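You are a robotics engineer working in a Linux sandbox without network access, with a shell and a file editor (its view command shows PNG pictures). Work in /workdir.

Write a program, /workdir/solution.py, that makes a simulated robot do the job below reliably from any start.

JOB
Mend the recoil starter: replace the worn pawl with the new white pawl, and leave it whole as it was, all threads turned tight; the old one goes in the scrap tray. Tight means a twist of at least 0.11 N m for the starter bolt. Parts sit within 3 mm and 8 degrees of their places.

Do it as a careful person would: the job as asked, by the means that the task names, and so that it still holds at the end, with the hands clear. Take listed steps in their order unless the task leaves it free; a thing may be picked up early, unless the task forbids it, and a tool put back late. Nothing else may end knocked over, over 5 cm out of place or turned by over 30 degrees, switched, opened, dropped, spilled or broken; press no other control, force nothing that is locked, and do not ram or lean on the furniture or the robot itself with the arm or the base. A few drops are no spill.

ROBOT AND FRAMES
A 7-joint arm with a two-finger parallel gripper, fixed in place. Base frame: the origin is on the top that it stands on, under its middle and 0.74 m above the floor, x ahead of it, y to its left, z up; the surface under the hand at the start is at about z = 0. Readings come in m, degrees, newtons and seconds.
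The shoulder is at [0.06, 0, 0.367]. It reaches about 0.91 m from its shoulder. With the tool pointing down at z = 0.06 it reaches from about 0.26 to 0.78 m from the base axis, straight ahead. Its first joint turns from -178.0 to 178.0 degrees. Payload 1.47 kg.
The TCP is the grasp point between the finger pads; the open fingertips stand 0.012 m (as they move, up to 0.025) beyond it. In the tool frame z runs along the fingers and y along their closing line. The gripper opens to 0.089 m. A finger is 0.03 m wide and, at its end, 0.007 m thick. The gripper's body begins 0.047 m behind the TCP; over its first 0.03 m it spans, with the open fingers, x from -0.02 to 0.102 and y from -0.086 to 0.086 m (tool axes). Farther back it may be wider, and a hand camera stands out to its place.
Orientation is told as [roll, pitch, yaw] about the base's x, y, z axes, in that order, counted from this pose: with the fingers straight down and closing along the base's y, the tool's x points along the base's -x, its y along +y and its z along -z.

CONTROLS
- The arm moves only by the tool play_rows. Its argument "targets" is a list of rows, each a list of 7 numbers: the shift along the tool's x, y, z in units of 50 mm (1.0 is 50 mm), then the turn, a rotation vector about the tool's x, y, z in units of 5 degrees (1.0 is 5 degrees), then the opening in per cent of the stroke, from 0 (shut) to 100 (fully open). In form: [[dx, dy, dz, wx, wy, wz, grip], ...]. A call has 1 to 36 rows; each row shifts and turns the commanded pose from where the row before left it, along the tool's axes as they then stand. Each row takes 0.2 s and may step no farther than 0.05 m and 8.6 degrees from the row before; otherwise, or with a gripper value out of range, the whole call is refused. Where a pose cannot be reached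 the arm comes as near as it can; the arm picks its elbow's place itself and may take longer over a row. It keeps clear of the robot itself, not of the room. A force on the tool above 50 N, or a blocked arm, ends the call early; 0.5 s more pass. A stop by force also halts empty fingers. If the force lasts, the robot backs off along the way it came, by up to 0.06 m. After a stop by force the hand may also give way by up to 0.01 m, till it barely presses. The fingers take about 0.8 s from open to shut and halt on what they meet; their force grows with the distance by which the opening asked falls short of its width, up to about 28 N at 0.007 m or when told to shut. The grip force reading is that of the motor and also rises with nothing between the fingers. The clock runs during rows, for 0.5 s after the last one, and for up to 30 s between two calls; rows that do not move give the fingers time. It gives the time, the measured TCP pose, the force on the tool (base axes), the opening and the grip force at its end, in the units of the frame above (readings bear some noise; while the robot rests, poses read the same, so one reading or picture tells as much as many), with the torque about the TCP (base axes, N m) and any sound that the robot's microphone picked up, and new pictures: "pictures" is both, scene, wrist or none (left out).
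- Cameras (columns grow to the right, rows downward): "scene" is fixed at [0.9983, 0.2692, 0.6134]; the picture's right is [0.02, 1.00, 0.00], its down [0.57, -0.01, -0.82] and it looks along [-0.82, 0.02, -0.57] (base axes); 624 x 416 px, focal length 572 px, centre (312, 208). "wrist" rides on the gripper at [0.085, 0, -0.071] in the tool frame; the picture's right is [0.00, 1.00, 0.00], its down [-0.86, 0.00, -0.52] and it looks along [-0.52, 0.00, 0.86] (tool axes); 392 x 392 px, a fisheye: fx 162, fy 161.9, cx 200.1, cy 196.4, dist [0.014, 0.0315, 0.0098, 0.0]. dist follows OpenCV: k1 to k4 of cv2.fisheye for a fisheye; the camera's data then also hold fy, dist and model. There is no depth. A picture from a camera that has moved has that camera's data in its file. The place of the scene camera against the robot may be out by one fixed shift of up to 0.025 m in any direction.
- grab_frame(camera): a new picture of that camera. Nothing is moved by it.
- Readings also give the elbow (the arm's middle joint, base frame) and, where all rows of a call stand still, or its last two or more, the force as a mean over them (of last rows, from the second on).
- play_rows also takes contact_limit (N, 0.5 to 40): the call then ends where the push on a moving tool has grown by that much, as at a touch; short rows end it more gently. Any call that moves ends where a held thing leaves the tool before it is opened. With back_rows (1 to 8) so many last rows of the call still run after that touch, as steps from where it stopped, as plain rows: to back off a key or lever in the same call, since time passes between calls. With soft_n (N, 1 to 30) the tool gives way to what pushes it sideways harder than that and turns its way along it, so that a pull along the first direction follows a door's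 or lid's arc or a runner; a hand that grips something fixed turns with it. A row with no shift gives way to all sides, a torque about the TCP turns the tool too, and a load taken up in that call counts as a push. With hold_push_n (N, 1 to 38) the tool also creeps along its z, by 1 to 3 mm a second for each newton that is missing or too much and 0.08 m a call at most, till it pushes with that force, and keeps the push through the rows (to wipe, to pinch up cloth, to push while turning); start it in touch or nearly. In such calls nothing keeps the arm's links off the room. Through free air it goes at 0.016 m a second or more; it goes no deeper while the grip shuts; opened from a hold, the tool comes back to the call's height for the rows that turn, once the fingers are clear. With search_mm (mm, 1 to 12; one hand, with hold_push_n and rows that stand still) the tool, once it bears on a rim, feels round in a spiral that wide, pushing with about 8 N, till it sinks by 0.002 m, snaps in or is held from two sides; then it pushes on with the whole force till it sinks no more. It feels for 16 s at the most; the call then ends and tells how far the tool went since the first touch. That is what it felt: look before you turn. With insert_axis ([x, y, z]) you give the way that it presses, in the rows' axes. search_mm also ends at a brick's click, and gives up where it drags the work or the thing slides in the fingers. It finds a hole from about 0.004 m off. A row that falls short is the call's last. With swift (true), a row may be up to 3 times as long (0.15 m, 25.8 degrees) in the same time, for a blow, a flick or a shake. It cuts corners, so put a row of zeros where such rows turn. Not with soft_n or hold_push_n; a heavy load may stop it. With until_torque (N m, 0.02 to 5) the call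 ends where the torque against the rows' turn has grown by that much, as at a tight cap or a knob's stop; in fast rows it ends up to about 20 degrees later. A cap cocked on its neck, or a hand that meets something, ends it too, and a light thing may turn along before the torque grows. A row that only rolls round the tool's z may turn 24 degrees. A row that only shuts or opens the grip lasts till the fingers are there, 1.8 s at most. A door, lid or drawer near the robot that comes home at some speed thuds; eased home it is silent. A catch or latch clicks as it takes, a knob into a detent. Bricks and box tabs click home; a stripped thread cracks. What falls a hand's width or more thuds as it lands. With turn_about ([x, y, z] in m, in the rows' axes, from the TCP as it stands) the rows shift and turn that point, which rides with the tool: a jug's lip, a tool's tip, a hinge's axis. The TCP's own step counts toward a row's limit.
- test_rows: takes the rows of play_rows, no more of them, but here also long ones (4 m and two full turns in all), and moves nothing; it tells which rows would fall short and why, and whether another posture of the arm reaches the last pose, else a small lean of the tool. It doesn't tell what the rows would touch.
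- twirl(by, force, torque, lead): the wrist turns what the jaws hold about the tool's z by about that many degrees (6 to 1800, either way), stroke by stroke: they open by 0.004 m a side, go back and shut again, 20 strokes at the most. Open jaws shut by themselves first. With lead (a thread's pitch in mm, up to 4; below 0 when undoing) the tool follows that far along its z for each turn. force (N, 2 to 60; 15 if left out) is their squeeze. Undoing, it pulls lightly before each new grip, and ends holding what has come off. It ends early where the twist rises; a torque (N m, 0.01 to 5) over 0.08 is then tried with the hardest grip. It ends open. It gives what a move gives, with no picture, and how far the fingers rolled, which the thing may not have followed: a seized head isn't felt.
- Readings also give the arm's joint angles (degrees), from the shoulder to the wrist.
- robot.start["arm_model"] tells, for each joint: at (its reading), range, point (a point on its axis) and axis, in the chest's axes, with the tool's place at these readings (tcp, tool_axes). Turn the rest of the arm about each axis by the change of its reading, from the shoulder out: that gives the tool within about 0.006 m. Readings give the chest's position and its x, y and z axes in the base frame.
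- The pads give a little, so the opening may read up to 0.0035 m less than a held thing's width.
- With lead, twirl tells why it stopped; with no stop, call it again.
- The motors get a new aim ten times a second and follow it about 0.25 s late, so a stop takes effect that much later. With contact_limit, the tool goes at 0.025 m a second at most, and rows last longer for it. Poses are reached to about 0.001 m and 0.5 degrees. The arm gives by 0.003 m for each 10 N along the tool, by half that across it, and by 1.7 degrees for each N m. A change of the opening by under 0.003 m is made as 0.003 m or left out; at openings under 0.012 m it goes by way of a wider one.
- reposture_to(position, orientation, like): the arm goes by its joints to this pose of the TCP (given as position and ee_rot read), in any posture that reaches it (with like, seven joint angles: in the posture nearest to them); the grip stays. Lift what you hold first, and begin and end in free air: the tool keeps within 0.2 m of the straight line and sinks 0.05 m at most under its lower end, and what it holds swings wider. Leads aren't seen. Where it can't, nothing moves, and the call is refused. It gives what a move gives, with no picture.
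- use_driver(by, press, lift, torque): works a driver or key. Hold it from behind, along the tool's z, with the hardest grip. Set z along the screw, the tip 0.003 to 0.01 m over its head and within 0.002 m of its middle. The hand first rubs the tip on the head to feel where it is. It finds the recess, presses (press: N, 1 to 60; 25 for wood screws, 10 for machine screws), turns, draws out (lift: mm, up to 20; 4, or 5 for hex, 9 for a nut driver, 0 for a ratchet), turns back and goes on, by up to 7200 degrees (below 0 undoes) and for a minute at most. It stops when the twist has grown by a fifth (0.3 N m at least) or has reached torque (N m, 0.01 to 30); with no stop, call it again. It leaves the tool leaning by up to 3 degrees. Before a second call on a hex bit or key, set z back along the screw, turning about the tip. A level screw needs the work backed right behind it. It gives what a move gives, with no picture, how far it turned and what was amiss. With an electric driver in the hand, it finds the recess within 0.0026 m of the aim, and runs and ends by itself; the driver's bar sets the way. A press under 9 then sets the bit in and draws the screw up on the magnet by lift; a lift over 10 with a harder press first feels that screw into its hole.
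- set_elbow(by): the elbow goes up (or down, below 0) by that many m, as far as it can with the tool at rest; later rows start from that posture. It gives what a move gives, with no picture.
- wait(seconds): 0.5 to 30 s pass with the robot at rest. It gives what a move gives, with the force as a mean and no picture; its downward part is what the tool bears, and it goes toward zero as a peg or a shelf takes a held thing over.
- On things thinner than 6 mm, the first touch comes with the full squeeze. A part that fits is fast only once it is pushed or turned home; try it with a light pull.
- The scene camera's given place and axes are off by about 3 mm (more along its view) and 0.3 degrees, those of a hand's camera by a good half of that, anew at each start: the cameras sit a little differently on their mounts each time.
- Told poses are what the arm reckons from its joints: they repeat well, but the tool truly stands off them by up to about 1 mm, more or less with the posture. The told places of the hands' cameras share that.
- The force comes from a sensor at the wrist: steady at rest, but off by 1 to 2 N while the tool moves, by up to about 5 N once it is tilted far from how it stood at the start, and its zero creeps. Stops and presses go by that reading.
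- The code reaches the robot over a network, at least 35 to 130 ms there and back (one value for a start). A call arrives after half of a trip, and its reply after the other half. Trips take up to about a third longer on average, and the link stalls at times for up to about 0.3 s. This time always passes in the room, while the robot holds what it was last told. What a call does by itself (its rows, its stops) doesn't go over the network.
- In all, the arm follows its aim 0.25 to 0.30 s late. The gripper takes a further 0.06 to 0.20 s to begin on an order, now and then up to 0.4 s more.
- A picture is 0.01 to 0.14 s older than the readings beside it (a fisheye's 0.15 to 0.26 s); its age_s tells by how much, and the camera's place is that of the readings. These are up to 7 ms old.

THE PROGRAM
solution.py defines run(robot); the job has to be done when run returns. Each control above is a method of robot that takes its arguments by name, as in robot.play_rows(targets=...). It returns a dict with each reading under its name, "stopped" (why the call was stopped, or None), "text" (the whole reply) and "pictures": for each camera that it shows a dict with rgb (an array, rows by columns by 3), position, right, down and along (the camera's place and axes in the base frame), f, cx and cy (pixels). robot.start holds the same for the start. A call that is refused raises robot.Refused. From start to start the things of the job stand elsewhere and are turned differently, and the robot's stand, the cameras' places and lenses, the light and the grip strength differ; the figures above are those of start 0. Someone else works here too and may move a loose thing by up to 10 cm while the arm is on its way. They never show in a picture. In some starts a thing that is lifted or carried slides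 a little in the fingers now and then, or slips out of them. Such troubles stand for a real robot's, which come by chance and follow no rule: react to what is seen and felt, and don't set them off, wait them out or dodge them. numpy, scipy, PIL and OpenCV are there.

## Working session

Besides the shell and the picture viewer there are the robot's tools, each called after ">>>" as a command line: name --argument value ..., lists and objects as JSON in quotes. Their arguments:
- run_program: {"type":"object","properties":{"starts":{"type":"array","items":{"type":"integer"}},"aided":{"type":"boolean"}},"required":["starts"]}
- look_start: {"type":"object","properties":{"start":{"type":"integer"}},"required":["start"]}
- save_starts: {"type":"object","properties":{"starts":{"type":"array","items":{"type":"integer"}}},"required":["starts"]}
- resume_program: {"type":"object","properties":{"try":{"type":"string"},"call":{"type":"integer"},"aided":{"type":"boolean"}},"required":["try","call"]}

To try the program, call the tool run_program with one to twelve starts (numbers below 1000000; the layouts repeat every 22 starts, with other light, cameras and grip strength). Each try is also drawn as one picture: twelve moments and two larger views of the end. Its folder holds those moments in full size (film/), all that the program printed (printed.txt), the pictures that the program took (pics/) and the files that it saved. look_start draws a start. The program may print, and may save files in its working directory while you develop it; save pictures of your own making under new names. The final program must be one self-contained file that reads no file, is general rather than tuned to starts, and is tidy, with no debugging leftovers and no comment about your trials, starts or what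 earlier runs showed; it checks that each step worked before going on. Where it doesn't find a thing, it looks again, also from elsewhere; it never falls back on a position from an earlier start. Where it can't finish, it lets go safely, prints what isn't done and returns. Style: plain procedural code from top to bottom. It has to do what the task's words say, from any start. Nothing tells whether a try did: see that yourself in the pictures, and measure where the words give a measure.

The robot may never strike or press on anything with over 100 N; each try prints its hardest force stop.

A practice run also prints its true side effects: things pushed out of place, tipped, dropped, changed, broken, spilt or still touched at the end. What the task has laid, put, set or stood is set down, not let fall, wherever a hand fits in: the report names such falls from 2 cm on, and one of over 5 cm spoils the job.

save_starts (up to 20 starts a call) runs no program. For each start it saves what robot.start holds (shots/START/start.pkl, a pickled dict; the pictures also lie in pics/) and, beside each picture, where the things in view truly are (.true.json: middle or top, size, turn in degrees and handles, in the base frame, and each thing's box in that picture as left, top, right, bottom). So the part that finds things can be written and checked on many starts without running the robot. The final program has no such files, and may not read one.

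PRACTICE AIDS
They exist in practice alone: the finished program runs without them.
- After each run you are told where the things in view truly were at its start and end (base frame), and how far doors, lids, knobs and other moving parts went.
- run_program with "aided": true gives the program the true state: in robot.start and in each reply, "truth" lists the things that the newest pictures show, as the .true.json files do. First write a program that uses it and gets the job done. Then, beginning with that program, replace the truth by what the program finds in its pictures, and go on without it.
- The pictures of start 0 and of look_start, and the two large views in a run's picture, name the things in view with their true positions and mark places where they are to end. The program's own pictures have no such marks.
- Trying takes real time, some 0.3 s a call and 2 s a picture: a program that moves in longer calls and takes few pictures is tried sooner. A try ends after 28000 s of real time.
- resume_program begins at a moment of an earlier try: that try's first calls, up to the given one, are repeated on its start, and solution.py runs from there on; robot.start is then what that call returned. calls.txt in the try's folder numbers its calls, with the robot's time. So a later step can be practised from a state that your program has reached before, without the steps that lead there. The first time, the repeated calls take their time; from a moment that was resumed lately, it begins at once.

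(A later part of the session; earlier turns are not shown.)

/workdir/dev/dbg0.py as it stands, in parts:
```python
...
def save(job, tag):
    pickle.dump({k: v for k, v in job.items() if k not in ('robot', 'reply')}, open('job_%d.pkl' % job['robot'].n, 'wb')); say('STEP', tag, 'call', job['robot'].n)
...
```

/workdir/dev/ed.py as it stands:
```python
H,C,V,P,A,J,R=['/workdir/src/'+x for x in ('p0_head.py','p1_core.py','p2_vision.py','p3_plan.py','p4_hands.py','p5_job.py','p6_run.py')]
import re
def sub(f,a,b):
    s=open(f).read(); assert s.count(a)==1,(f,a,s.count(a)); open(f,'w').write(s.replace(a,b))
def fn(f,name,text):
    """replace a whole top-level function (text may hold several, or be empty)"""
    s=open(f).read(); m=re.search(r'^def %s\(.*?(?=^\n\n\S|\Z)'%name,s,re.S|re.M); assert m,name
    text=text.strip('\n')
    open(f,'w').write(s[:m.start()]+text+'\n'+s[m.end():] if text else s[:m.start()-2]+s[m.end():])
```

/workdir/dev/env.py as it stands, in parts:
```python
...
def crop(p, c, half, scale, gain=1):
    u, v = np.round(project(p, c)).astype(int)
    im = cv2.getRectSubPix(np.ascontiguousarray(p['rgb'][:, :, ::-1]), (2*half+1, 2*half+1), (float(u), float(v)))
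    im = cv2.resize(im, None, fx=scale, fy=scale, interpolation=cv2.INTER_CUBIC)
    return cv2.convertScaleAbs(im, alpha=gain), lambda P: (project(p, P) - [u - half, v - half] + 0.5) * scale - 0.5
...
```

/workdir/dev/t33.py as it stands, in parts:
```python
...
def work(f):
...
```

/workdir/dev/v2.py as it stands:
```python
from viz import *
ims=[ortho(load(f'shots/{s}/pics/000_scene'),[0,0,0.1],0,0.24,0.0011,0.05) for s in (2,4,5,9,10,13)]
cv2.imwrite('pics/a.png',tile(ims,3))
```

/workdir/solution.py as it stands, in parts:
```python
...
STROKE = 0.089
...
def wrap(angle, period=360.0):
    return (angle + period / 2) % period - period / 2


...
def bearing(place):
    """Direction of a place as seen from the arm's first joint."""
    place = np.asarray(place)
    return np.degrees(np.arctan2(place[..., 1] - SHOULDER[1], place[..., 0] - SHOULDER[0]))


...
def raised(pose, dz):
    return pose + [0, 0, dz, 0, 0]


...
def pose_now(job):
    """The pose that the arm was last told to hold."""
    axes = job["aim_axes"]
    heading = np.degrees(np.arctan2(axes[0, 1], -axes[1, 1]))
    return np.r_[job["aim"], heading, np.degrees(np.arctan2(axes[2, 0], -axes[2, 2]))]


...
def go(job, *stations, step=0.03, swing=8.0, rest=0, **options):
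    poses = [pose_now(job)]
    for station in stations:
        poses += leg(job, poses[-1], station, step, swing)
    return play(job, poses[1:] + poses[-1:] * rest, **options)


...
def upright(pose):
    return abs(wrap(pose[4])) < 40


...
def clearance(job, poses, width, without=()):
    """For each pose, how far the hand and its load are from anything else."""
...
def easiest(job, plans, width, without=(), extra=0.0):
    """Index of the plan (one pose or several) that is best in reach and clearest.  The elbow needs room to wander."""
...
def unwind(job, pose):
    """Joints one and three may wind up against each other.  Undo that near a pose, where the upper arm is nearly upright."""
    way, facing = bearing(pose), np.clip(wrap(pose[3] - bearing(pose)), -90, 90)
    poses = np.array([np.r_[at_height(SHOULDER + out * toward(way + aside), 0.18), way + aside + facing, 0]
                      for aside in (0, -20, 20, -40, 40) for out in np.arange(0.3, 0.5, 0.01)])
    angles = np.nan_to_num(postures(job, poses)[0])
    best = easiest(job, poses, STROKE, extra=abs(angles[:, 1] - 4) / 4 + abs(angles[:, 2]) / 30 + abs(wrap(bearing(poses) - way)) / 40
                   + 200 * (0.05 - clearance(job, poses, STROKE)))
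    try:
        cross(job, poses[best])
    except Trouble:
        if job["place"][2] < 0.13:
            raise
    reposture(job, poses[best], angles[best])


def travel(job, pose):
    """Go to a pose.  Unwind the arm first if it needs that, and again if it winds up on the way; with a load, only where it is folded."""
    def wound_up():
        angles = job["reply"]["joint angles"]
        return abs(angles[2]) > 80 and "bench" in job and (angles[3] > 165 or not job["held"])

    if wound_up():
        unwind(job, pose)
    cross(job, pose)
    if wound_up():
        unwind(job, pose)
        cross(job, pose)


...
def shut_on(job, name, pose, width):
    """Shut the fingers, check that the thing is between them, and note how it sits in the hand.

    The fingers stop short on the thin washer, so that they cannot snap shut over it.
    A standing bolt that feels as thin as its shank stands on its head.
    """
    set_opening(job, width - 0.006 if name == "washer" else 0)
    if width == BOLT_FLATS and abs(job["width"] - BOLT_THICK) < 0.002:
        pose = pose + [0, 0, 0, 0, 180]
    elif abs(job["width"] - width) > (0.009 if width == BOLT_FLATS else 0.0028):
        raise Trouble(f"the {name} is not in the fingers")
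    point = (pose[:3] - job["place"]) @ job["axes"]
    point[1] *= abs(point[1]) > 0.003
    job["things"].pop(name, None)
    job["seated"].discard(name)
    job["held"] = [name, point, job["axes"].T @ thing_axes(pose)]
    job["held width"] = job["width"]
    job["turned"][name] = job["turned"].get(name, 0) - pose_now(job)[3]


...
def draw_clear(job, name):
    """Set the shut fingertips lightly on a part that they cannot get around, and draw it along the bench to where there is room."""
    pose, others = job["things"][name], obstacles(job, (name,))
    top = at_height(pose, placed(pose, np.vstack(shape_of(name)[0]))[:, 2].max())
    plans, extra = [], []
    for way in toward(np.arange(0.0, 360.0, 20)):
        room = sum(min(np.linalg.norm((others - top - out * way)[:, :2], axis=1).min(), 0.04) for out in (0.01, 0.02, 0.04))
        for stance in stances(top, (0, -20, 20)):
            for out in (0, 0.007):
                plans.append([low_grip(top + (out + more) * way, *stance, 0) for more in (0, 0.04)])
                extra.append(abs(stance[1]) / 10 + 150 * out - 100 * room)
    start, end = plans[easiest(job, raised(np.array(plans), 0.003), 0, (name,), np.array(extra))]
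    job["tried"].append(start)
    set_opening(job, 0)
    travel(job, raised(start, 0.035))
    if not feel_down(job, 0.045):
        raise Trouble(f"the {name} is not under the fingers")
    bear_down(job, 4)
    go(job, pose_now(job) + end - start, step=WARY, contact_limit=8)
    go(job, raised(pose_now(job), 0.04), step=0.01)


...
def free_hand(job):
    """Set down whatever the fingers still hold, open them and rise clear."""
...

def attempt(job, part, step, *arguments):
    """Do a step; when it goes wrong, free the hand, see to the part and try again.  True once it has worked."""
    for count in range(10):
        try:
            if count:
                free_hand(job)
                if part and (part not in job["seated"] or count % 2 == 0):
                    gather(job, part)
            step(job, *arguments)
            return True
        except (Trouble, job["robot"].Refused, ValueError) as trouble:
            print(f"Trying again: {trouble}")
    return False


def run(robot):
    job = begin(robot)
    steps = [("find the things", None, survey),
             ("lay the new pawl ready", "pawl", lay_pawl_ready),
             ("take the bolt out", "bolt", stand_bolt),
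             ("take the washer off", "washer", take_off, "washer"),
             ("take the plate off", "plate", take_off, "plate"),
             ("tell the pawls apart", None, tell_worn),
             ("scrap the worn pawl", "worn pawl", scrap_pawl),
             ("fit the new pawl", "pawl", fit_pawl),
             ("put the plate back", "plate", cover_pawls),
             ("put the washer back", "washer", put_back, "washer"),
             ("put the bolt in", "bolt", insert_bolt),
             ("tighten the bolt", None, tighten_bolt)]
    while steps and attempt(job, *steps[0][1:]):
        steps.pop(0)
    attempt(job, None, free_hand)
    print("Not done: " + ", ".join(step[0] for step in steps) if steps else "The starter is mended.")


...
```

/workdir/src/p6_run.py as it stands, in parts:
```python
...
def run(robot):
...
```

```bash
cd /workdir && python3 - <<'E'
exec(open('/workdir/dev/ed.py').read())
sub(A,'width - 0.006 if name','width - 0.008 if name')
sub(A,'The fingers stop short on the thin washer, so that they cannot snap shut over it.','On the thin washer they go no farther than the full squeeze needs, so that they cannot snap shut over it.')
sub(R,'''def attempt(job''','''def stand_clear(job):
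    """Free the hand and take it well up from the work."""
    free_hand(job)
    go(job, raised(pose_now(job), max(0.22 - job["aim"][2], 0)), step=0.005, contact_limit=8)


def attempt(job''')
sub(R,'attempt(job, None, free_hand)','attempt(job, None, stand_clear)')
sub(P,'''    """Joints one and three may wind up against each other.  Undo that near a pose, where the upper arm is nearly upright."""''','''    """Joints one and three may wind up against each other.  Undo that near a pose, the upper arm nearly upright."""''')
sub(P,'''    best = easiest(job, poses, STROKE, extra=abs(angles[:, 1] - 4) / 4 + abs(angles[:, 2]) / 30 + abs(wrap(bearing(poses) - way)) / 40
                   + 200 * (0.05 - clearance(job, poses, STROKE)))
''','''    extra = (abs(angles[:, 1] - 4) / 4 + abs(angles[:, 2]) / 30 + abs(wrap(bearing(poses) - way)) / 40
             + 200 * (0.05 - clearance(job, poses, STROKE)))
    best = easiest(job, poses, STROKE, extra=extra)
''')
sub(P,'''    """Go to a pose.  Unwind the arm first if it needs that, and again if it winds up on the way; with a load, only where it is folded."""''','''    """Go to a pose.

    Unwind the arm first if it needs that, and again if it winds up on the way; with a load, only where it is folded.
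    """''')
sub(A,'''"""Set the shut fingertips lightly on a part that they cannot get around, and draw it along the bench to where there is room."""''','''"""Set the shut fingertips lightly on a part that they cannot get around, and draw it to where there is room."""''')
E
cat src/p*.py > solution.py && ./ck | tail -1 && cp solution.py keep/v6.py; ./ck | head -2
```

```text
smoke ok
unused []
[ 0.66602533  0.13316673  0.         -4.81166371  0.        ] [0.61359999 0.03219772 0.099      3.32860803 0.        ] 155
```

>>> run_program --starts '[143,144,145,146,147,148,149,150,151,152,153]'

```text
start 143: the program ran to its end; ended at 678 s after 313 calls; force stops 0; side effects: none; picture: runs/080_start143/film.png
truly, at the start (base frame, m): recoil starter middle [0.367, 0.055, 0.031], turned -20.0 degrees; white pawl middle [0.328, 0.057, 0.032], turned 160.0 degrees; white pawl middle [0.739, 0.06, 0.011], turned -110.0 degrees; guide plate middle [0.359, 0.058, 0.051], turned -20.0 degrees; brake washer middle [0.359, 0.058, 0.059], turned -20.0 degrees; starter bolt middle [0.359, 0.058, 0.057], turned -20.0 degrees; scrap top [0.691, 0.17, 0.004], turned -1.0 degrees; starter leaflet middle [0.471, 0.413, 0.133], turned 0.0 degrees
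truly, at the end (base frame, m): recoil starter middle [0.367, 0.054, 0.031], turned -19.0 degrees; white pawl middle [0.391, 0.059, 0.032], turned -20.0 degrees; guide plate middle [0.36, 0.057, 0.051], turned -18.0 degrees; brake washer middle [0.36, 0.057, 0.059], turned -19.0 degrees; starter bolt middle [0.36, 0.057, 0.057], turned 95.0 degrees; worn pawl middle [0.689, 0.184, 0.01], turned 8.0 degrees; scrap top [0.691, 0.17, 0.004], turned -1.0 degrees; pawl block middle [0.66, 0.029, 0.008], turned 0.0 degrees; starter leaflet middle [0.471, 0.413, 0.133], turned 0.0 degrees; scrap tray middle [0.691, 0.17, 0.015], turned -1.0 degrees
The bolt is tightened to 0.16 N m.
The starter is mended.

start 144: the program ran to its end; ended at 688 s after 334 calls; force stops 0; side effects: none; picture: runs/080_start144/film.png
truly, at the start (base frame, m): recoil starter middle [0.383, 0.119, 0.031], turned -14.0 degrees; white pawl middle [0.525, 0.012, 0.011], turned -130.0 degrees; guide plate middle [0.375, 0.121, 0.051], turned -14.0 degrees; brake washer middle [0.375, 0.121, 0.059], turned -14.0 degrees; starter bolt middle [0.375, 0.121, 0.057], turned -14.0 degrees; scrap top [0.671, 0.172, 0.004], turned -2.0 degrees; starter leaflet middle [0.334, 0.363, 0.133], turned -4.0 degrees; scrap tray middle [0.671, 0.172, 0.015], turned -2.0 degrees; pawl block middle [0.636, 0.033, 0.008], turned -2.0 degrees
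truly, at the end (base frame, m): recoil starter middle [0.382, 0.119, 0.031], turned -15.0 degrees; guide plate middle [0.375, 0.122, 0.051], turned -15.0 degrees; brake washer middle [0.374, 0.122, 0.059], turned -17.0 degrees; starter bolt middle [0.375, 0.122, 0.057], turned 104.0 degrees; worn pawl middle [0.669, 0.172, 0.011], turned -73.0 degrees; scrap top [0.671, 0.172, 0.004], turned -2.0 degrees; starter leaflet middle [0.334, 0.363, 0.133], turned -4.0 degrees; pawl block middle [0.635, 0.033, 0.008], turned -3.0 degrees; scrap tray middle [0.671, 0.172, 0.015], turned -2.0 degrees
The bolt is tightened to 0.18 N m.
The starter is mended.

start 145: the program ran to its end; ended at 719 s after 335 calls; force stops 0; side effects: none; picture: runs/080_start145/film.png
truly, at the start (base frame, m): recoil starter middle [0.329, -0.409, 0.031], turned 43.0 degrees; white pawl middle [0.2, 0.092, 0.011], turned 18.0 degrees; guide plate middle [0.323, -0.414, 0.051], turned 43.0 degrees; brake washer middle [0.323, -0.414, 0.059], turned 43.0 degrees; starter bolt middle [0.323, -0.414, 0.057], turned 43.0 degrees; worn pawl middle [0.336, -0.386, 0.032], turned 43.0 degrees; scrap top [0.231, -0.138, 0.004], turned 163.0 degrees; scrap tray middle [0.231, -0.138, 0.015], turned 163.0 degrees
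truly, at the end (base frame, m): recoil starter middle [0.33, -0.41, 0.031], turned 43.0 degrees; guide plate middle [0.324, -0.415, 0.051], turned 42.0 degrees; brake washer middle [0.325, -0.416, 0.059], turned 42.0 degrees; starter bolt middle [0.324, -0.416, 0.057], turned 147.0 degrees; worn pawl middle [0.221, -0.141, 0.01], turned 134.0 degrees; scrap top [0.231, -0.138, 0.004], turned 163.0 degrees; starter leaflet middle [0.022, -0.407, 0.133], turned 92.0 degrees; scrap tray middle [0.231, -0.138, 0.015], turned 163.0 degrees; length of timber middle [0.168, -0.747, 0.019], turned -169.0 degrees
Trying again: a place is out of reach
The bolt is tightened to 0.18 N m.
The starter is mended.

start 146: the program ran to its end; ended at 663 s after 323 calls; force stops 0; side effects: none; picture: runs/080_start146/film.png
truly, at the start (base frame, m): recoil starter middle [0.313, 0.152, 0.031], turned 84.0 degrees; white pawl middle [0.473, 0.03, 0.011], turned -176.0 degrees; guide plate middle [0.312, 0.144, 0.051], turned 84.0 degrees; brake washer middle [0.312, 0.144, 0.059], turned 84.0 degrees; starter bolt middle [0.312, 0.144, 0.057], turned 84.0 degrees; worn pawl middle [0.303, 0.174, 0.032], turned 84.0 degrees; scrap top [0.625, 0.277, 0.004], turned 8.0 degrees; starter leaflet middle [0.317, 0.483, 0.133], turned 10.0 degrees; scrap tray middle [0.625, 0.277, 0.015], turned 8.0 degrees; pawl block middle [0.615, 0.134, 0.008], turned 8.0 degrees
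truly, at the end (base frame, m): recoil starter middle [0.313, 0.153, 0.031], turned 83.0 degrees; guide plate middle [0.312, 0.145, 0.051], turned 84.0 degrees; brake washer middle [0.312, 0.145, 0.059], turned 83.0 degrees; starter bolt middle [0.312, 0.145, 0.057], turned 174.0 degrees; worn pawl middle [0.623, 0.276, 0.011], turned 118.0 degrees; scrap top [0.625, 0.277, 0.004], turned 8.0 degrees; starter leaflet middle [0.317, 0.483, 0.133], turned 10.0 degrees; pawl block middle [0.616, 0.135, 0.008], turned 9.0 degrees; scrap tray middle [0.625, 0.277, 0.015], turned 8.0 degrees
Trying again: the plate slipped from the fingers
The bolt is tightened to 0.16 N m.
The starter is mended.

start 147: the program ran to its end; ended at 626 s after 293 calls; force stops 0; side effects: none; picture: runs/080_start147/film.png
truly, at the start (base frame, m): recoil starter middle [0.334, 0.089, 0.031], turned 3.0 degrees; white pawl middle [0.298, 0.075, 0.032], turned -177.0 degrees; white pawl middle [0.498, -0.085, 0.006], turned 100.0 degrees; guide plate middle [0.326, 0.088, 0.051], turned 3.0 degrees; brake washer middle [0.326, 0.088, 0.059], turned 3.0 degrees; starter bolt middle [0.326, 0.088, 0.057], turned 3.0 degrees; scrap top [0.665, 0.133, 0.004], turned -5.0 degrees; pawl block middle [0.532, -0.056, 0.008], turned -13.0 degrees; scrap tray middle [0.665, 0.133, 0.015], turned -5.0 degrees
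truly, at the end (base frame, m): recoil starter middle [0.334, 0.091, 0.031], turned 2.0 degrees; guide plate middle [0.326, 0.091, 0.051], turned 3.0 degrees; brake washer middle [0.326, 0.092, 0.059], turned 2.0 degrees; starter bolt middle [0.326, 0.091, 0.057], turned 101.0 degrees; worn pawl middle [0.667, 0.135, 0.011], turned -77.0 degrees; scrap top [0.665, 0.133, 0.004], turned -5.0 degrees; pawl block middle [0.532, -0.055, 0.008], turned -13.0 degrees; starter leaflet middle [0.314, 0.403, 0.133], turned 1.0 degrees; scrap tray middle [0.665, 0.133, 0.015], turned -5.0 degrees
The bolt is tightened to 0.22 N m.
The starter is mended.

start 148: the program ran to its end; ended at 722 s after 351 calls; force stops 0; side effects: none; picture: runs/080_start148/film.png
truly, at the start (base frame, m): recoil starter middle [0.253, -0.161, 0.031], turned -80.0 degrees; white pawl middle [0.41, -0.34, 0.011], turned 152.0 degrees; guide plate middle [0.252, -0.153, 0.051], turned -80.0 degrees; brake washer middle [0.252, -0.153, 0.059], turned -80.0 degrees; starter bolt middle [0.252, -0.153, 0.057], turned -80.0 degrees; worn pawl middle [0.268, -0.179, 0.032], turned -80.0 degrees; scrap top [0.592, -0.328, 0.004], turned -45.0 degrees; pawl block middle [0.472, -0.407, 0.008], turned -45.0 degrees; scrap tray middle [0.592, -0.328, 0.015], turned -45.0 degrees
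truly, at the end (base frame, m): recoil starter middle [0.253, -0.159, 0.031], turned -81.0 degrees; guide plate middle [0.253, -0.152, 0.051], turned -127.0 degrees; brake washer middle [0.253, -0.152, 0.059], turned -101.0 degrees; starter bolt middle [0.252, -0.151, 0.057], turned 45.0 degrees; worn pawl middle [0.595, -0.329, 0.011], turned -121.0 degrees; scrap top [0.592, -0.328, 0.004], turned -45.0 degrees; starter leaflet middle [0.545, 0.039, 0.133], turned -53.0 degrees; pawl block middle [0.472, -0.406, 0.008], turned -45.0 degrees; scrap tray middle [0.592, -0.328, 0.015], turned -45.0 degrees
Trying again: the washer slipped from the fingers
Trying again: the plate slipped from the fingers
The bolt is tightened to 0.16 N m.
The starter is mended.

start 149: the program ran to its end; ended at 643 s after 307 calls; force stops 0; side effects: none; picture: runs/080_start149/film.png
truly, at the start (base frame, m): recoil starter middle [0.302, 0.129, 0.031], turned 47.0 degrees; white pawl middle [0.286, 0.094, 0.032], turned -133.0 degrees; white pawl middle [0.519, -0.028, 0.011], turned -116.0 degrees; guide plate middle [0.297, 0.123, 0.051], turned 47.0 degrees; brake washer middle [0.297, 0.123, 0.059], turned 47.0 degrees; starter bolt middle [0.297, 0.123, 0.057], turned 47.0 degrees; worn pawl middle [0.308, 0.153, 0.032], turned 47.0 degrees; scrap top [0.565, 0.129, 0.004], turned -86.0 degrees; scrap tray middle [0.565, 0.129, 0.015], turned -86.0 degrees; pawl block middle [0.656, 0.091, 0.008], turned 3.0 degrees
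truly, at the end (base frame, m): recoil starter middle [0.302, 0.129, 0.031], turned 47.0 degrees; white pawl middle [0.308, 0.152, 0.032], turned 46.0 degrees; guide plate middle [0.297, 0.123, 0.051], turned 47.0 degrees; brake washer middle [0.297, 0.123, 0.059], turned 46.0 degrees; starter bolt middle [0.297, 0.123, 0.057], turned 172.0 degrees; worn pawl middle [0.566, 0.114, 0.01], turned -169.0 degrees; scrap top [0.565, 0.129, 0.004], turned -86.0 degrees; scrap tray middle [0.565, 0.129, 0.015], turned -86.0 degrees; starter leaflet middle [0.367, 0.453, 0.133], turned 4.0 degrees; pawl block middle [0.655, 0.091, 0.008], turned 3.0 degrees
The bolt is tightened to 0.16 N m.
The starter is mended.

start 150: the program ran to its end; ended at 744 s after 370 calls; force stops 0; side effects: none; picture: runs/080_start150/film.png
truly, at the start (base frame, m): recoil starter middle [0.371, 0.163, 0.031], turned 80.0 degrees; white pawl middle [0.376, 0.125, 0.032], turned -100.0 degrees; white pawl middle [0.572, 0.278, 0.011], turned 111.0 degrees; guide plate middle [0.369, 0.155, 0.051], turned 80.0 degrees; brake washer middle [0.369, 0.155, 0.059], turned 80.0 degrees; starter bolt middle [0.369, 0.155, 0.057], turned 80.0 degrees; scrap top [0.586, 0.341, 0.004], turned 14.0 degrees; pawl block middle [0.592, 0.198, 0.008], turned 14.0 degrees
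truly, at the end (base frame, m): recoil starter middle [0.37, 0.164, 0.031], turned 78.0 degrees; guide plate middle [0.368, 0.157, 0.051], turned 72.0 degrees; brake washer middle [0.368, 0.156, 0.059], turned 77.0 degrees; starter bolt middle [0.368, 0.156, 0.057], turned 167.0 degrees; worn pawl middle [0.587, 0.339, 0.011], turned 125.0 degrees; scrap top [0.586, 0.341, 0.004], turned 14.0 degrees; pawl block middle [0.592, 0.198, 0.008], turned 14.0 degrees; scrap tray middle [0.586, 0.341, 0.015], turned 14.0 degrees; starter leaflet middle [0.24, 0.505, 0.133], turned 19.0 degrees
Trying again: the plate slipped from the fingers
Trying again: the plate slipped from the fingers
The bolt is tightened to 0.21 N m.
The starter is mended.

start 151: the program ran to its end; ended at 698 s after 332 calls; force stops 0; side effects: none; picture: runs/080_start151/film.png
truly, at the start (base frame, m): recoil starter middle [0.251, -0.116, 0.031], turned -51.0 degrees; white pawl middle [0.106, -0.294, 0.011], turned -124.0 degrees; guide plate middle [0.246, -0.109, 0.051], turned -51.0 degrees; brake washer middle [0.246, -0.109, 0.059], turned -51.0 degrees; starter bolt middle [0.246, -0.109, 0.057], turned -51.0 degrees; worn pawl middle [0.273, -0.124, 0.032], turned -51.0 degrees; scrap top [0.419, -0.28, 0.004], turned -56.0 degrees; scrap tray middle [0.419, -0.28, 0.015], turned -56.0 degrees; starter leaflet middle [0.421, 0.041, 0.133], turned -56.0 degrees; pawl block middle [0.286, -0.333, 0.008], turned -56.0 degrees
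truly, at the end (base frame, m): recoil starter middle [0.252, -0.116, 0.031], turned -46.0 degrees; guide plate middle [0.246, -0.11, 0.051], turned -46.0 degrees; brake washer middle [0.246, -0.11, 0.059], turned -46.0 degrees; starter bolt middle [0.246, -0.11, 0.057], turned 55.0 degrees; worn pawl middle [0.421, -0.281, 0.011], turned -125.0 degrees; scrap top [0.419, -0.28, 0.004], turned -56.0 degrees; starter leaflet middle [0.421, 0.041, 0.133], turned -56.0 degrees; pawl block middle [0.287, -0.333, 0.008], turned -56.0 degrees; scrap tray middle [0.419, -0.28, 0.015], turned -56.0 degrees
The bolt is tightened to 0.22 N m.
The starter is mended.

start 152: the program ran to its end; ended at 698 s after 343 calls; force stops 0; side effects: none; picture: runs/080_start152/film.png
truly, at the start (base frame, m): recoil starter middle [0.283, 0.202, 0.031], turned -34.0 degrees; white pawl middle [0.667, 0.177, 0.011], turned -110.0 degrees; guide plate middle [0.276, 0.207, 0.051], turned -34.0 degrees; brake washer middle [0.276, 0.207, 0.059], turned -34.0 degrees; starter bolt middle [0.276, 0.207, 0.057], turned -34.0 degrees; scrap top [0.627, 0.297, 0.004], turned 8.0 degrees; pawl block middle [0.617, 0.154, 0.008], turned 8.0 degrees; scrap tray middle [0.627, 0.297, 0.015], turned 8.0 degrees; starter leaflet middle [0.186, 0.461, 0.133], turned 12.0 degrees
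truly, at the end (base frame, m): recoil starter middle [0.283, 0.202, 0.031], turned -33.0 degrees; guide plate middle [0.277, 0.207, 0.051], turned -33.0 degrees; brake washer middle [0.276, 0.207, 0.059], turned -33.0 degrees; starter bolt middle [0.277, 0.207, 0.057], turned 70.0 degrees; worn pawl middle [0.621, 0.308, 0.01], turned 20.0 degrees; scrap top [0.627, 0.297, 0.004], turned 8.0 degrees; starter leaflet middle [0.186, 0.461, 0.133], turned 12.0 degrees; pawl block middle [0.617, 0.154, 0.008], turned 9.0 degrees; scrap tray middle [0.627, 0.297, 0.015], turned 8.0 degrees
Trying again: the washer is not in the fingers
The bolt is tightened to 0.17 N m.
The starter is mended.

start 153: the program ran to its end; ended at 671 s after 325 calls; force stops 0; side effects: none; picture: runs/080_start153/film.png
truly, at the start (base frame, m): recoil starter middle [0.228, -0.152, 0.031], turned -48.0 degrees; white pawl middle [0.259, -0.308, 0.011], turned 146.0 degrees; guide plate middle [0.223, -0.146, 0.051], turned -48.0 degrees; brake washer middle [0.223, -0.146, 0.059], turned -48.0 degrees; starter bolt middle [0.223, -0.146, 0.057], turned -48.0 degrees; worn pawl middle [0.251, -0.159, 0.032], turned -48.0 degrees; scrap top [0.456, -0.31, 0.004], turned -48.0 degrees; pawl block middle [0.332, -0.382, 0.008], turned -48.0 degrees; scrap tray middle [0.456, -0.31, 0.015], turned -48.0 degrees; starter leaflet middle [0.424, 0.034, 0.133], turned -60.0 degrees
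truly, at the end (base frame, m): recoil starter middle [0.226, -0.152, 0.031], turned -48.0 degrees; white pawl middle [0.25, -0.159, 0.032], turned -48.0 degrees; guide plate middle [0.221, -0.146, 0.051], turned -48.0 degrees; brake washer middle [0.221, -0.146, 0.059], turned -48.0 degrees; starter bolt middle [0.221, -0.145, 0.057], turned 44.0 degrees; worn pawl middle [0.459, -0.311, 0.011], turned -127.0 degrees; scrap top [0.456, -0.31, 0.004], turned -48.0 degrees; starter leaflet middle [0.424, 0.034, 0.133], turned -60.0 degrees; pawl block middle [0.332, -0.382, 0.008], turned -48.0 degrees; scrap tray middle [0.456, -0.31, 0.015], turned -48.0 degrees
The bolt is tightened to 0.16 N m.
The starter is mended.
```

```bash
cd /workdir; python3 dev/verify.py 080; ls runs/080_start148/film | tail -4; cat > dev/ends.py <<'E'
import sys,glob,subprocess
from PIL import Image, ImageDraw
rows=[l.split() for l in subprocess.run(['python3','/workdir/dev/verify.py',sys.argv[1]],capture_output=True,text=True).stdout.splitlines()]
W=200; im=Image.new('RGB',(W*6,W*2*((len(rows)+5)//6)))
for i,r in enumerate(rows):
    d='/workdir/runs/%s_start%s'%(r[0],r[1])
    a=Image.open(d+'/pics/%s_wrist.png'%r[2]).convert('RGB').crop((85,0,315,230)).resize((W,W))
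    last=sorted(glob.glob(d+'/pics/*wrist.png'),key=lambda s:int(s.split('/')[-1].split('_')[0]))[-1]
    b=Image.open(last).convert('RGB').crop((85,60,315,290)).resize((W,W))
    ImageDraw.Draw(a).text((4,4),r[1],fill=(255,255,0))
    im.paste(a,(i%6*W,i//6*2*W)); im.paste(b,(i%6*W,i//6*2*W+W))
im.save('/tmp/m.png')
E
python3 dev/ends.py 080
```

```text
080 143 235 0.83 0.8mm -0.9deg | 0.76 0.2mm -0.4deg
080 144 226 0.73 0.5mm 0.1deg | 0.78 0.6mm -0.5deg
080 145 248 0.84 0.1mm 1.4deg | 0.83 0.6mm 0.3deg
080 146 243 0.67 0.6mm -0.5deg | 0.79 0.8mm -0.4deg
080 147 212 0.70 0.2mm 0.5deg | 0.66 0.2mm -0.5deg
080 148 275 0.86 0.7mm -0.1deg | 0.82 0.7mm -0.1deg
080 149 229 0.69 0.8mm -0.9deg | 0.77 0.7mm -0.3deg
080 150 295 0.71 0.2mm 1.9deg | 0.80 0.1mm 1.3deg
080 151 228 0.66 0.6mm 0.3deg | 0.70 0.2mm -0.1deg
080 152 231 0.82 1.1mm -0.1deg | 0.84 0.5mm -0.2deg
080 153 244 0.71 0.7mm 0.2deg | 0.66 0.6mm -0.1deg
08_386s.png
09_480s.png
10_661s.png
11_722s.png
```

View /tmp/m.png

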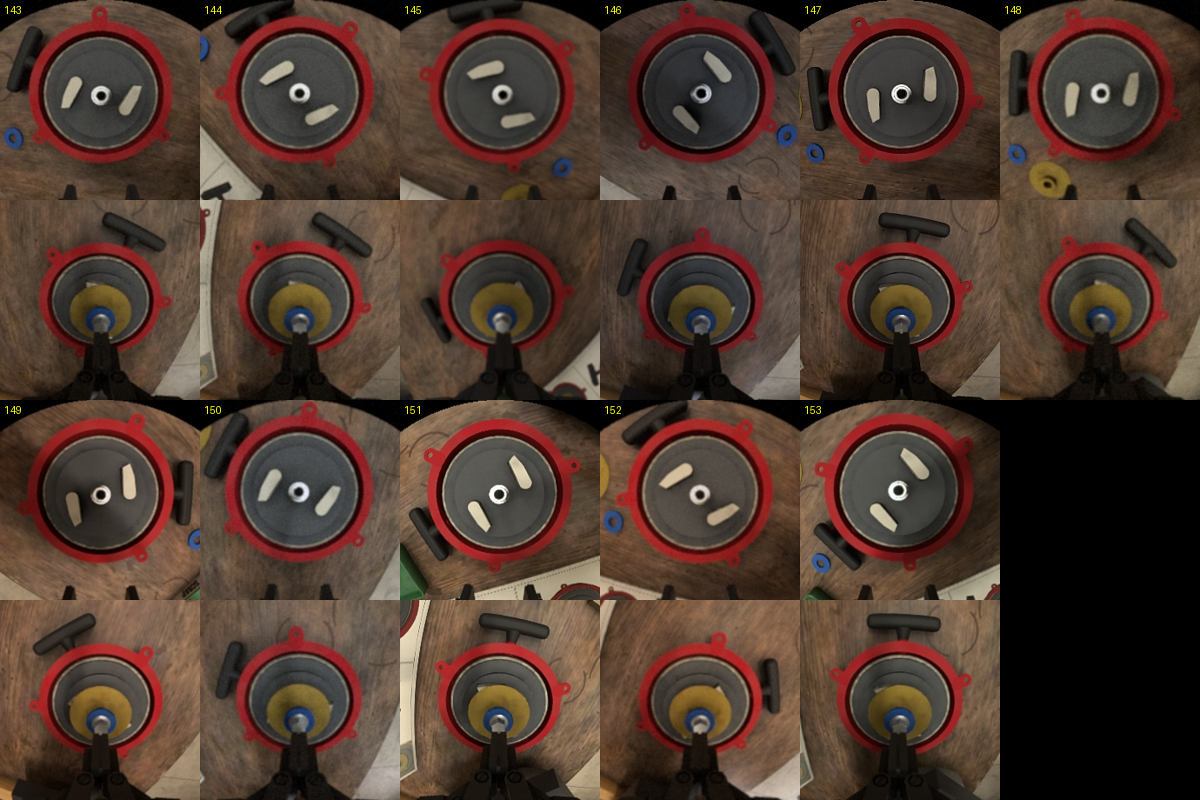

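>>> run_program --starts '[154,155,156,157,158,159,160,161,162,163,164]'

```text
start 154: the program ran to its end; ended at 668 s after 318 calls; force stops 0; side effects: none; picture: runs/081_start154/film.png
truly, at the start (base frame, m): recoil starter middle [0.244, 0.237, 0.031], turned 45.0 degrees; white pawl middle [0.226, 0.202, 0.032], turned -135.0 degrees; white pawl middle [0.332, 0.476, 0.011], turned 60.0 degrees; guide plate middle [0.238, 0.231, 0.051], turned 45.0 degrees; brake washer middle [0.238, 0.231, 0.059], turned 45.0 degrees; starter bolt middle [0.238, 0.231, 0.057], turned 45.0 degrees; scrap top [0.435, 0.513, 0.004], turned 36.0 degrees; pawl block middle [0.492, 0.382, 0.008], turned 36.0 degrees
truly, at the end (base frame, m): recoil starter middle [0.244, 0.236, 0.031], turned 45.0 degrees; guide plate middle [0.238, 0.231, 0.051], turned 44.0 degrees; brake washer middle [0.238, 0.231, 0.059], turned 45.0 degrees; starter bolt middle [0.238, 0.231, 0.057], turned 133.0 degrees; worn pawl middle [0.436, 0.516, 0.011], turned -36.0 degrees; scrap top [0.435, 0.513, 0.004], turned 36.0 degrees; starter leaflet middle [0.118, 0.499, 0.133], turned 38.0 degrees; pawl block middle [0.492, 0.381, 0.008], turned 35.0 degrees; scrap tray middle [0.435, 0.513, 0.015], turned 36.0 degrees
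The bolt is tightened to 0.17 N m.
The starter is mended.

start 155: the program ran to its end; ended at 1885 s after 888 calls; force stops 0; side effects: st pawl2 on the floor; picture: runs/081_start155/film.png
truly, at the start (base frame, m): recoil starter middle [0.483, 0.21, 0.031], turned 112.0 degrees; white pawl middle [0.508, 0.18, 0.032], turned -68.0 degrees; white pawl middle [0.283, 0.196, 0.011], turned 94.0 degrees; guide plate middle [0.486, 0.203, 0.051], turned 112.0 degrees; brake washer middle [0.486, 0.203, 0.059], turned 112.0 degrees; starter bolt middle [0.486, 0.203, 0.057], turned 112.0 degrees; worn pawl middle [0.464, 0.225, 0.032], turned 112.0 degrees; scrap top [0.211, 0.287, 0.004], turned -28.0 degrees; scrap tray middle [0.211, 0.287, 0.015], turned -28.0 degrees; pawl block middle [0.079, 0.278, 0.008], turned 177.0 degrees; starter leaflet middle [0.471, -0.056, 0.133], turned 175.0 degrees
truly, at the end (base frame, m): recoil starter middle [0.483, 0.21, 0.031], turned 112.0 degrees; white pawl middle [0.508, 0.18, 0.032], turned -68.0 degrees; guide plate middle [0.627, 0.115, 0.007], turned 101.0 degrees; brake washer middle [0.626, 0.195, 0.003], turned 109.0 degrees; starter bolt middle [0.08, 0.29, 0.022], turned -153.0 degrees; worn pawl middle [0.212, 0.287, 0.011], turned -132.0 degrees; scrap top [0.211, 0.287, 0.004], turned -28.0 degrees; starter leaflet middle [0.471, -0.058, 0.133], turned 175.0 degrees; scrap tray middle [0.211, 0.287, 0.015], turned -28.0 degrees; pawl block middle [0.079, 0.277, 0.008], turned 177.0 degrees; length of timber middle [0.765, -0.053, 0.019], turned -96.0 degrees
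Trying again: the pawl slipped from the fingers
Trying again: the pawl slipped from the fingers
Trying again: the pawl is not to be seen
Trying again: the pawl is not to be seen
Trying again: the pawl is not to be seen
Trying again: the pawl is not to be seen
Trying again: the fingers do not come down beside the pawl
Trying again: the pawl is not to be seen
Trying again: the fingers do not come down beside the pawl
Trying again: the fingers do not come down beside the pawl
Not done: fit the new pawl, put the plate back, put the washer back, put the bolt in, tighten the bolt

start 156: the program ran to its end; ended at 735 s after 351 calls; force stops 0; side effects: none; picture: runs/081_start156/film.png
truly, at the start (base frame, m): recoil starter middle [0.305, 0.154, 0.031], turned -7.0 degrees; white pawl middle [0.589, 0.101, 0.011], turned 150.0 degrees; guide plate middle [0.297, 0.156, 0.051], turned -7.0 degrees; brake washer middle [0.297, 0.156, 0.059], turned -7.0 degrees; starter bolt middle [0.297, 0.156, 0.057], turned -7.0 degrees; scrap top [0.598, 0.297, 0.004], turned 11.0 degrees; pawl block middle [0.596, 0.154, 0.008], turned 11.0 degrees; scrap tray middle [0.598, 0.297, 0.015], turned 11.0 degrees
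truly, at the end (base frame, m): recoil starter middle [0.305, 0.154, 0.031], turned -9.0 degrees; guide plate middle [0.297, 0.156, 0.051], turned -9.0 degrees; brake washer middle [0.298, 0.156, 0.059], turned -10.0 degrees; starter bolt middle [0.297, 0.156, 0.057], turned 99.0 degrees; worn pawl middle [0.598, 0.297, 0.011], turned -60.0 degrees; scrap top [0.598, 0.297, 0.004], turned 11.0 degrees; starter leaflet middle [0.281, 0.461, 0.133], turned 27.0 degrees; pawl block middle [0.596, 0.154, 0.008], turned 11.0 degrees; scrap tray middle [0.598, 0.297, 0.015], turned 11.0 degrees
Trying again: the pawl is not in the fingers
The bolt is tightened to 0.16 N m.
The starter is mended.

start 157: the program ran to its end; ended at 654 s after 322 calls; force stops 0; side effects: none; picture: runs/081_start157/film.png
truly, at the start (base frame, m): recoil starter middle [0.409, 0.254, 0.031], turned 164.0 degrees; white pawl middle [0.37, 0.124, 0.011], turned 69.0 degrees; guide plate middle [0.417, 0.251, 0.051], turned 164.0 degrees; brake washer middle [0.417, 0.251, 0.059], turned 164.0 degrees; starter bolt middle [0.417, 0.251, 0.057], turned 164.0 degrees; worn pawl middle [0.386, 0.248, 0.032], turned 164.0 degrees; scrap top [0.182, 0.207, 0.004], turned 88.0 degrees; scrap tray middle [0.182, 0.207, 0.015], turned 88.0 degrees; pawl block middle [0.077, 0.26, 0.008], turned 177.0 degrees
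truly, at the end (base frame, m): recoil starter middle [0.41, 0.253, 0.031], turned 163.0 degrees; guide plate middle [0.418, 0.25, 0.051], turned 162.0 degrees; brake washer middle [0.418, 0.25, 0.059], turned 163.0 degrees; starter bolt middle [0.418, 0.251, 0.057], turned -61.0 degrees; scrap tray middle [0.182, 0.207, 0.015], turned 88.0 degrees; starter leaflet middle [0.39, -0.128, 0.133], turned 160.0 degrees; pawl block middle [0.078, 0.259, 0.008], turned 176.0 degrees
The bolt is tightened to 0.18 N m.
The starter is mended.

start 158: the program ran to its end; ended at 653 s after 310 calls; force stops 0; side effects: none; picture: runs/081_start158/film.png
truly, at the start (base frame, m): recoil starter middle [0.284, 0.329, 0.031], turned 41.0 degrees; white pawl middle [0.264, 0.296, 0.032], turned -139.0 degrees; white pawl middle [0.428, 0.234, 0.011], turned 147.0 degrees; guide plate middle [0.277, 0.324, 0.051], turned 41.0 degrees; brake washer middle [0.277, 0.324, 0.059], turned 41.0 degrees; starter bolt middle [0.277, 0.324, 0.057], turned 41.0 degrees; worn pawl middle [0.291, 0.352, 0.032], turned 41.0 degrees; scrap top [0.456, 0.524, 0.004], turned 34.0 degrees; pawl block middle [0.51, 0.391, 0.008], turned 34.0 degrees; scrap tray middle [0.456, 0.524, 0.015], turned 34.0 degrees
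truly, at the end (base frame, m): recoil starter middle [0.284, 0.33, 0.031], turned 39.0 degrees; white pawl middle [0.293, 0.352, 0.032], turned 39.0 degrees; guide plate middle [0.278, 0.325, 0.051], turned 39.0 degrees; brake washer middle [0.278, 0.325, 0.059], turned 38.0 degrees; starter bolt middle [0.277, 0.325, 0.057], turned 137.0 degrees; worn pawl middle [0.446, 0.533, 0.01], turned 43.0 degrees; scrap top [0.456, 0.524, 0.004], turned 34.0 degrees; pawl block middle [0.51, 0.391, 0.008], turned 34.0 degrees; scrap tray middle [0.456, 0.524, 0.015], turned 34.0 degrees; starter leaflet middle [0.007, 0.518, 0.133], turned 36.0 degrees
The bolt is tightened to 0.18 N m.
The starter is mended.

start 159: the program ran to its end; ended at 646 s after 310 calls; force stops 0; side effects: none; picture: runs/081_start159/film.png
truly, at the start (base frame, m): recoil starter middle [0.232, 0.251, 0.031], turned 1.0 degrees; white pawl middle [0.196, 0.238, 0.032], turned -179.0 degrees; white pawl middle [0.371, 0.406, 0.011], turned -60.0 degrees; guide plate middle [0.224, 0.251, 0.051], turned 1.0 degrees; brake washer middle [0.224, 0.251, 0.059], turned 1.0 degrees; starter bolt middle [0.224, 0.251, 0.057], turned 1.0 degrees; worn pawl middle [0.253, 0.263, 0.032], turned 1.0 degrees; scrap top [0.437, 0.547, 0.004], turned 35.0 degrees; starter leaflet middle [0.123, 0.612, 0.133], turned 35.0 degrees; length of timber middle [-0.252, 0.259, 0.019], turned 122.0 degrees
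truly, at the end (base frame, m): recoil starter middle [0.234, 0.252, 0.031], turned 1.0 degrees; white pawl middle [0.254, 0.264, 0.032], turned 1.0 degrees; guide plate middle [0.226, 0.252, 0.051], turned 1.0 degrees; brake washer middle [0.226, 0.252, 0.059], turned 0.0 degrees; starter bolt middle [0.225, 0.252, 0.057], turned 136.0 degrees; worn pawl middle [0.429, 0.558, 0.01], turned 34.0 degrees; scrap top [0.437, 0.547, 0.004], turned 35.0 degrees; pawl block middle [0.494, 0.416, 0.008], turned 36.0 degrees; starter leaflet middle [0.123, 0.612, 0.133], turned 35.0 degrees; scrap tray middle [0.437, 0.547, 0.015], turned 35.0 degrees
The bolt is tightened to 0.21 N m.
The starter is mended.

start 160: the program ran to its end; ended at 653 s after 311 calls; force stops 0; side effects: none; picture: runs/081_start160/film.png
truly, at the start (base frame, m): recoil starter middle [0.295, 0.364, 0.031], turned -8.0 degrees; white pawl middle [0.602, 0.495, 0.011], turned 87.0 degrees; guide plate middle [0.287, 0.366, 0.051], turned -8.0 degrees; brake washer middle [0.287, 0.366, 0.059], turned -8.0 degrees; starter bolt middle [0.287, 0.366, 0.057], turned -8.0 degrees; scrap top [0.445, 0.586, 0.004], turned 37.0 degrees; pawl block middle [0.504, 0.456, 0.008], turned 37.0 degrees; starter leaflet middle [0.007, 0.49, 0.133], turned 32.0 degrees; scrap tray middle [0.445, 0.586, 0.015], turned 37.0 degrees
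truly, at the end (base frame, m): recoil starter middle [0.295, 0.364, 0.031], turned -10.0 degrees; guide plate middle [0.288, 0.365, 0.051], turned -10.0 degrees; brake washer middle [0.287, 0.366, 0.059], turned -11.0 degrees; starter bolt middle [0.287, 0.365, 0.057], turned 79.0 degrees; worn pawl middle [0.446, 0.585, 0.011], turned -135.0 degrees; scrap top [0.445, 0.586, 0.004], turned 37.0 degrees; pawl block middle [0.504, 0.456, 0.008], turned 37.0 degrees; starter leaflet middle [0.007, 0.49, 0.133], turned 32.0 degrees; scrap tray middle [0.445, 0.586, 0.015], turned 37.0 degrees
The bolt is tightened to 0.17 N m.
The starter is mended.

start 161: the program ran to its end; ended at 673 s after 338 calls; force stops 0; side effects: none; picture: runs/081_start161/film.png
truly, at the start (base frame, m): recoil starter middle [0.377, 0.257, 0.031], turned 35.0 degrees; white pawl middle [0.354, 0.226, 0.032], turned -145.0 degrees; white pawl middle [0.576, 0.325, 0.011], turned 83.0 degrees; guide plate middle [0.371, 0.252, 0.051], turned 35.0 degrees; brake washer middle [0.371, 0.252, 0.059], turned 35.0 degrees; starter bolt middle [0.371, 0.252, 0.057], turned 35.0 degrees; scrap top [0.497, 0.511, 0.004], turned 31.0 degrees; pawl block middle [0.542, 0.375, 0.008], turned 31.0 degrees
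truly, at the end (base frame, m): recoil starter middle [0.374, 0.257, 0.031], turned 35.0 degrees; guide plate middle [0.368, 0.253, 0.051], turned 35.0 degrees; brake washer middle [0.368, 0.253, 0.059], turned 34.0 degrees; starter bolt middle [0.368, 0.253, 0.057], turned 124.0 degrees; worn pawl middle [0.499, 0.511, 0.011], turned -38.0 degrees; scrap top [0.497, 0.511, 0.004], turned 31.0 degrees; pawl block middle [0.542, 0.374, 0.008], turned 30.0 degrees; scrap tray middle [0.497, 0.511, 0.015], turned 31.0 degrees; starter leaflet middle [0.038, 0.533, 0.133], turned 23.0 degrees
The bolt is tightened to 0.20 N m.
The starter is mended.

start 162: the program ran to its end; ended at 636 s after 317 calls; force stops 0; side effects: none; picture: runs/081_start162/film.png
truly, at the start (base frame, m): recoil starter middle [0.302, 0.331, 0.031], turned 31.0 degrees; white pawl middle [0.547, 0.359, 0.011], turned -172.0 degrees; guide plate middle [0.295, 0.327, 0.051], turned 31.0 degrees; brake washer middle [0.295, 0.327, 0.059], turned 31.0 degrees; starter bolt middle [0.295, 0.327, 0.057], turned 31.0 degrees; scrap top [0.43, 0.542, 0.004], turned 37.0 degrees; starter leaflet middle [-0.017, 0.468, 0.133], turned 26.0 degrees
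truly, at the end (base frame, m): recoil starter middle [0.303, 0.332, 0.031], turned 31.0 degrees; white pawl middle [0.315, 0.353, 0.032], turned 29.0 degrees; guide plate middle [0.295, 0.328, 0.051], turned 30.0 degrees; brake washer middle [0.295, 0.328, 0.059], turned 30.0 degrees; starter bolt middle [0.295, 0.328, 0.057], turned 139.0 degrees; worn pawl middle [0.431, 0.543, 0.011], turned -32.0 degrees; scrap top [0.43, 0.542, 0.004], turned 37.0 degrees; pawl block middle [0.491, 0.412, 0.008], turned 37.0 degrees; scrap tray middle [0.43, 0.542, 0.015], turned 37.0 degrees; starter leaflet middle [-0.017, 0.468, 0.133], turned 26.0 degrees
The bolt is tightened to 0.18 N m.
The starter is mended.

start 163: the program ran to its end; ended at 702 s after 322 calls; force stops 0; side effects: none; picture: runs/081_start163/film.png
truly, at the start (base frame, m): recoil starter middle [0.028, -0.239, 0.031], turned -97.0 degrees; white pawl middle [0.02, -0.201, 0.032], turned 83.0 degrees; white pawl middle [0.098, -0.68, 0.011], turned 111.0 degrees; guide plate middle [0.029, -0.231, 0.051], turned -97.0 degrees; brake washer middle [0.029, -0.231, 0.059], turned -97.0 degrees; starter bolt middle [0.029, -0.231, 0.057], turned -97.0 degrees; worn pawl middle [0.037, -0.262, 0.032], turned -97.0 degrees; scrap top [0.099, -0.51, 0.004], turned 1.0 degrees; scrap tray middle [0.099, -0.51, 0.015], turned 1.0 degrees; starter leaflet middle [0.333, -0.37, 0.133], turned -97.0 degrees; pawl block middle [0.016, -0.615, 0.008], turned -91.0 degrees
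truly, at the end (base frame, m): recoil starter middle [0.026, -0.24, 0.031], turned -96.0 degrees; white pawl middle [0.019, -0.202, 0.032], turned 84.0 degrees; guide plate middle [0.027, -0.232, 0.051], turned -97.0 degrees; brake washer middle [0.027, -0.232, 0.059], turned -98.0 degrees; starter bolt middle [0.027, -0.232, 0.057], turned 27.0 degrees; worn pawl middle [0.099, -0.507, 0.011], turned 6.0 degrees; scrap top [0.099, -0.51, 0.004], turned 1.0 degrees; starter leaflet middle [0.333, -0.37, 0.133], turned -97.0 degrees; scrap tray middle [0.099, -0.51, 0.015], turned 1.0 degrees; pawl block middle [0.016, -0.616, 0.008], turned -91.0 degrees
The bolt is tightened to 0.22 N m.
The starter is mended.

start 164: the program ran to its end; ended at 685 s after 316 calls; force stops 0; side effects: none; picture: runs/081_start164/film.png
truly, at the start (base frame, m): recoil starter middle [0.13, -0.223, 0.031], turned -48.0 degrees; white pawl middle [0.514, -0.603, 0.011], turned 73.0 degrees; guide plate middle [0.125, -0.217, 0.051], turned -48.0 degrees; brake washer middle [0.125, -0.217, 0.059], turned -48.0 degrees; starter bolt middle [0.125, -0.217, 0.057], turned -48.0 degrees; scrap top [0.372, -0.277, 0.004], turned 115.0 degrees; scrap tray middle [0.372, -0.277, 0.015], turned 115.0 degrees; pawl block middle [0.365, -0.521, 0.008], turned -59.0 degrees
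truly, at the end (base frame, m): recoil starter middle [0.13, -0.224, 0.031], turned -48.0 degrees; guide plate middle [0.125, -0.218, 0.051], turned -48.0 degrees; brake washer middle [0.125, -0.218, 0.059], turned -48.0 degrees; starter bolt middle [0.125, -0.218, 0.057], turned 70.0 degrees; worn pawl middle [0.372, -0.277, 0.011], turned 33.0 degrees; scrap top [0.372, -0.277, 0.004], turned 115.0 degrees; scrap tray middle [0.372, -0.277, 0.015], turned 115.0 degrees; pawl block middle [0.365, -0.521, 0.008], turned -59.0 degrees
The bolt is tightened to 0.17 N m.
The starter is mended.
```

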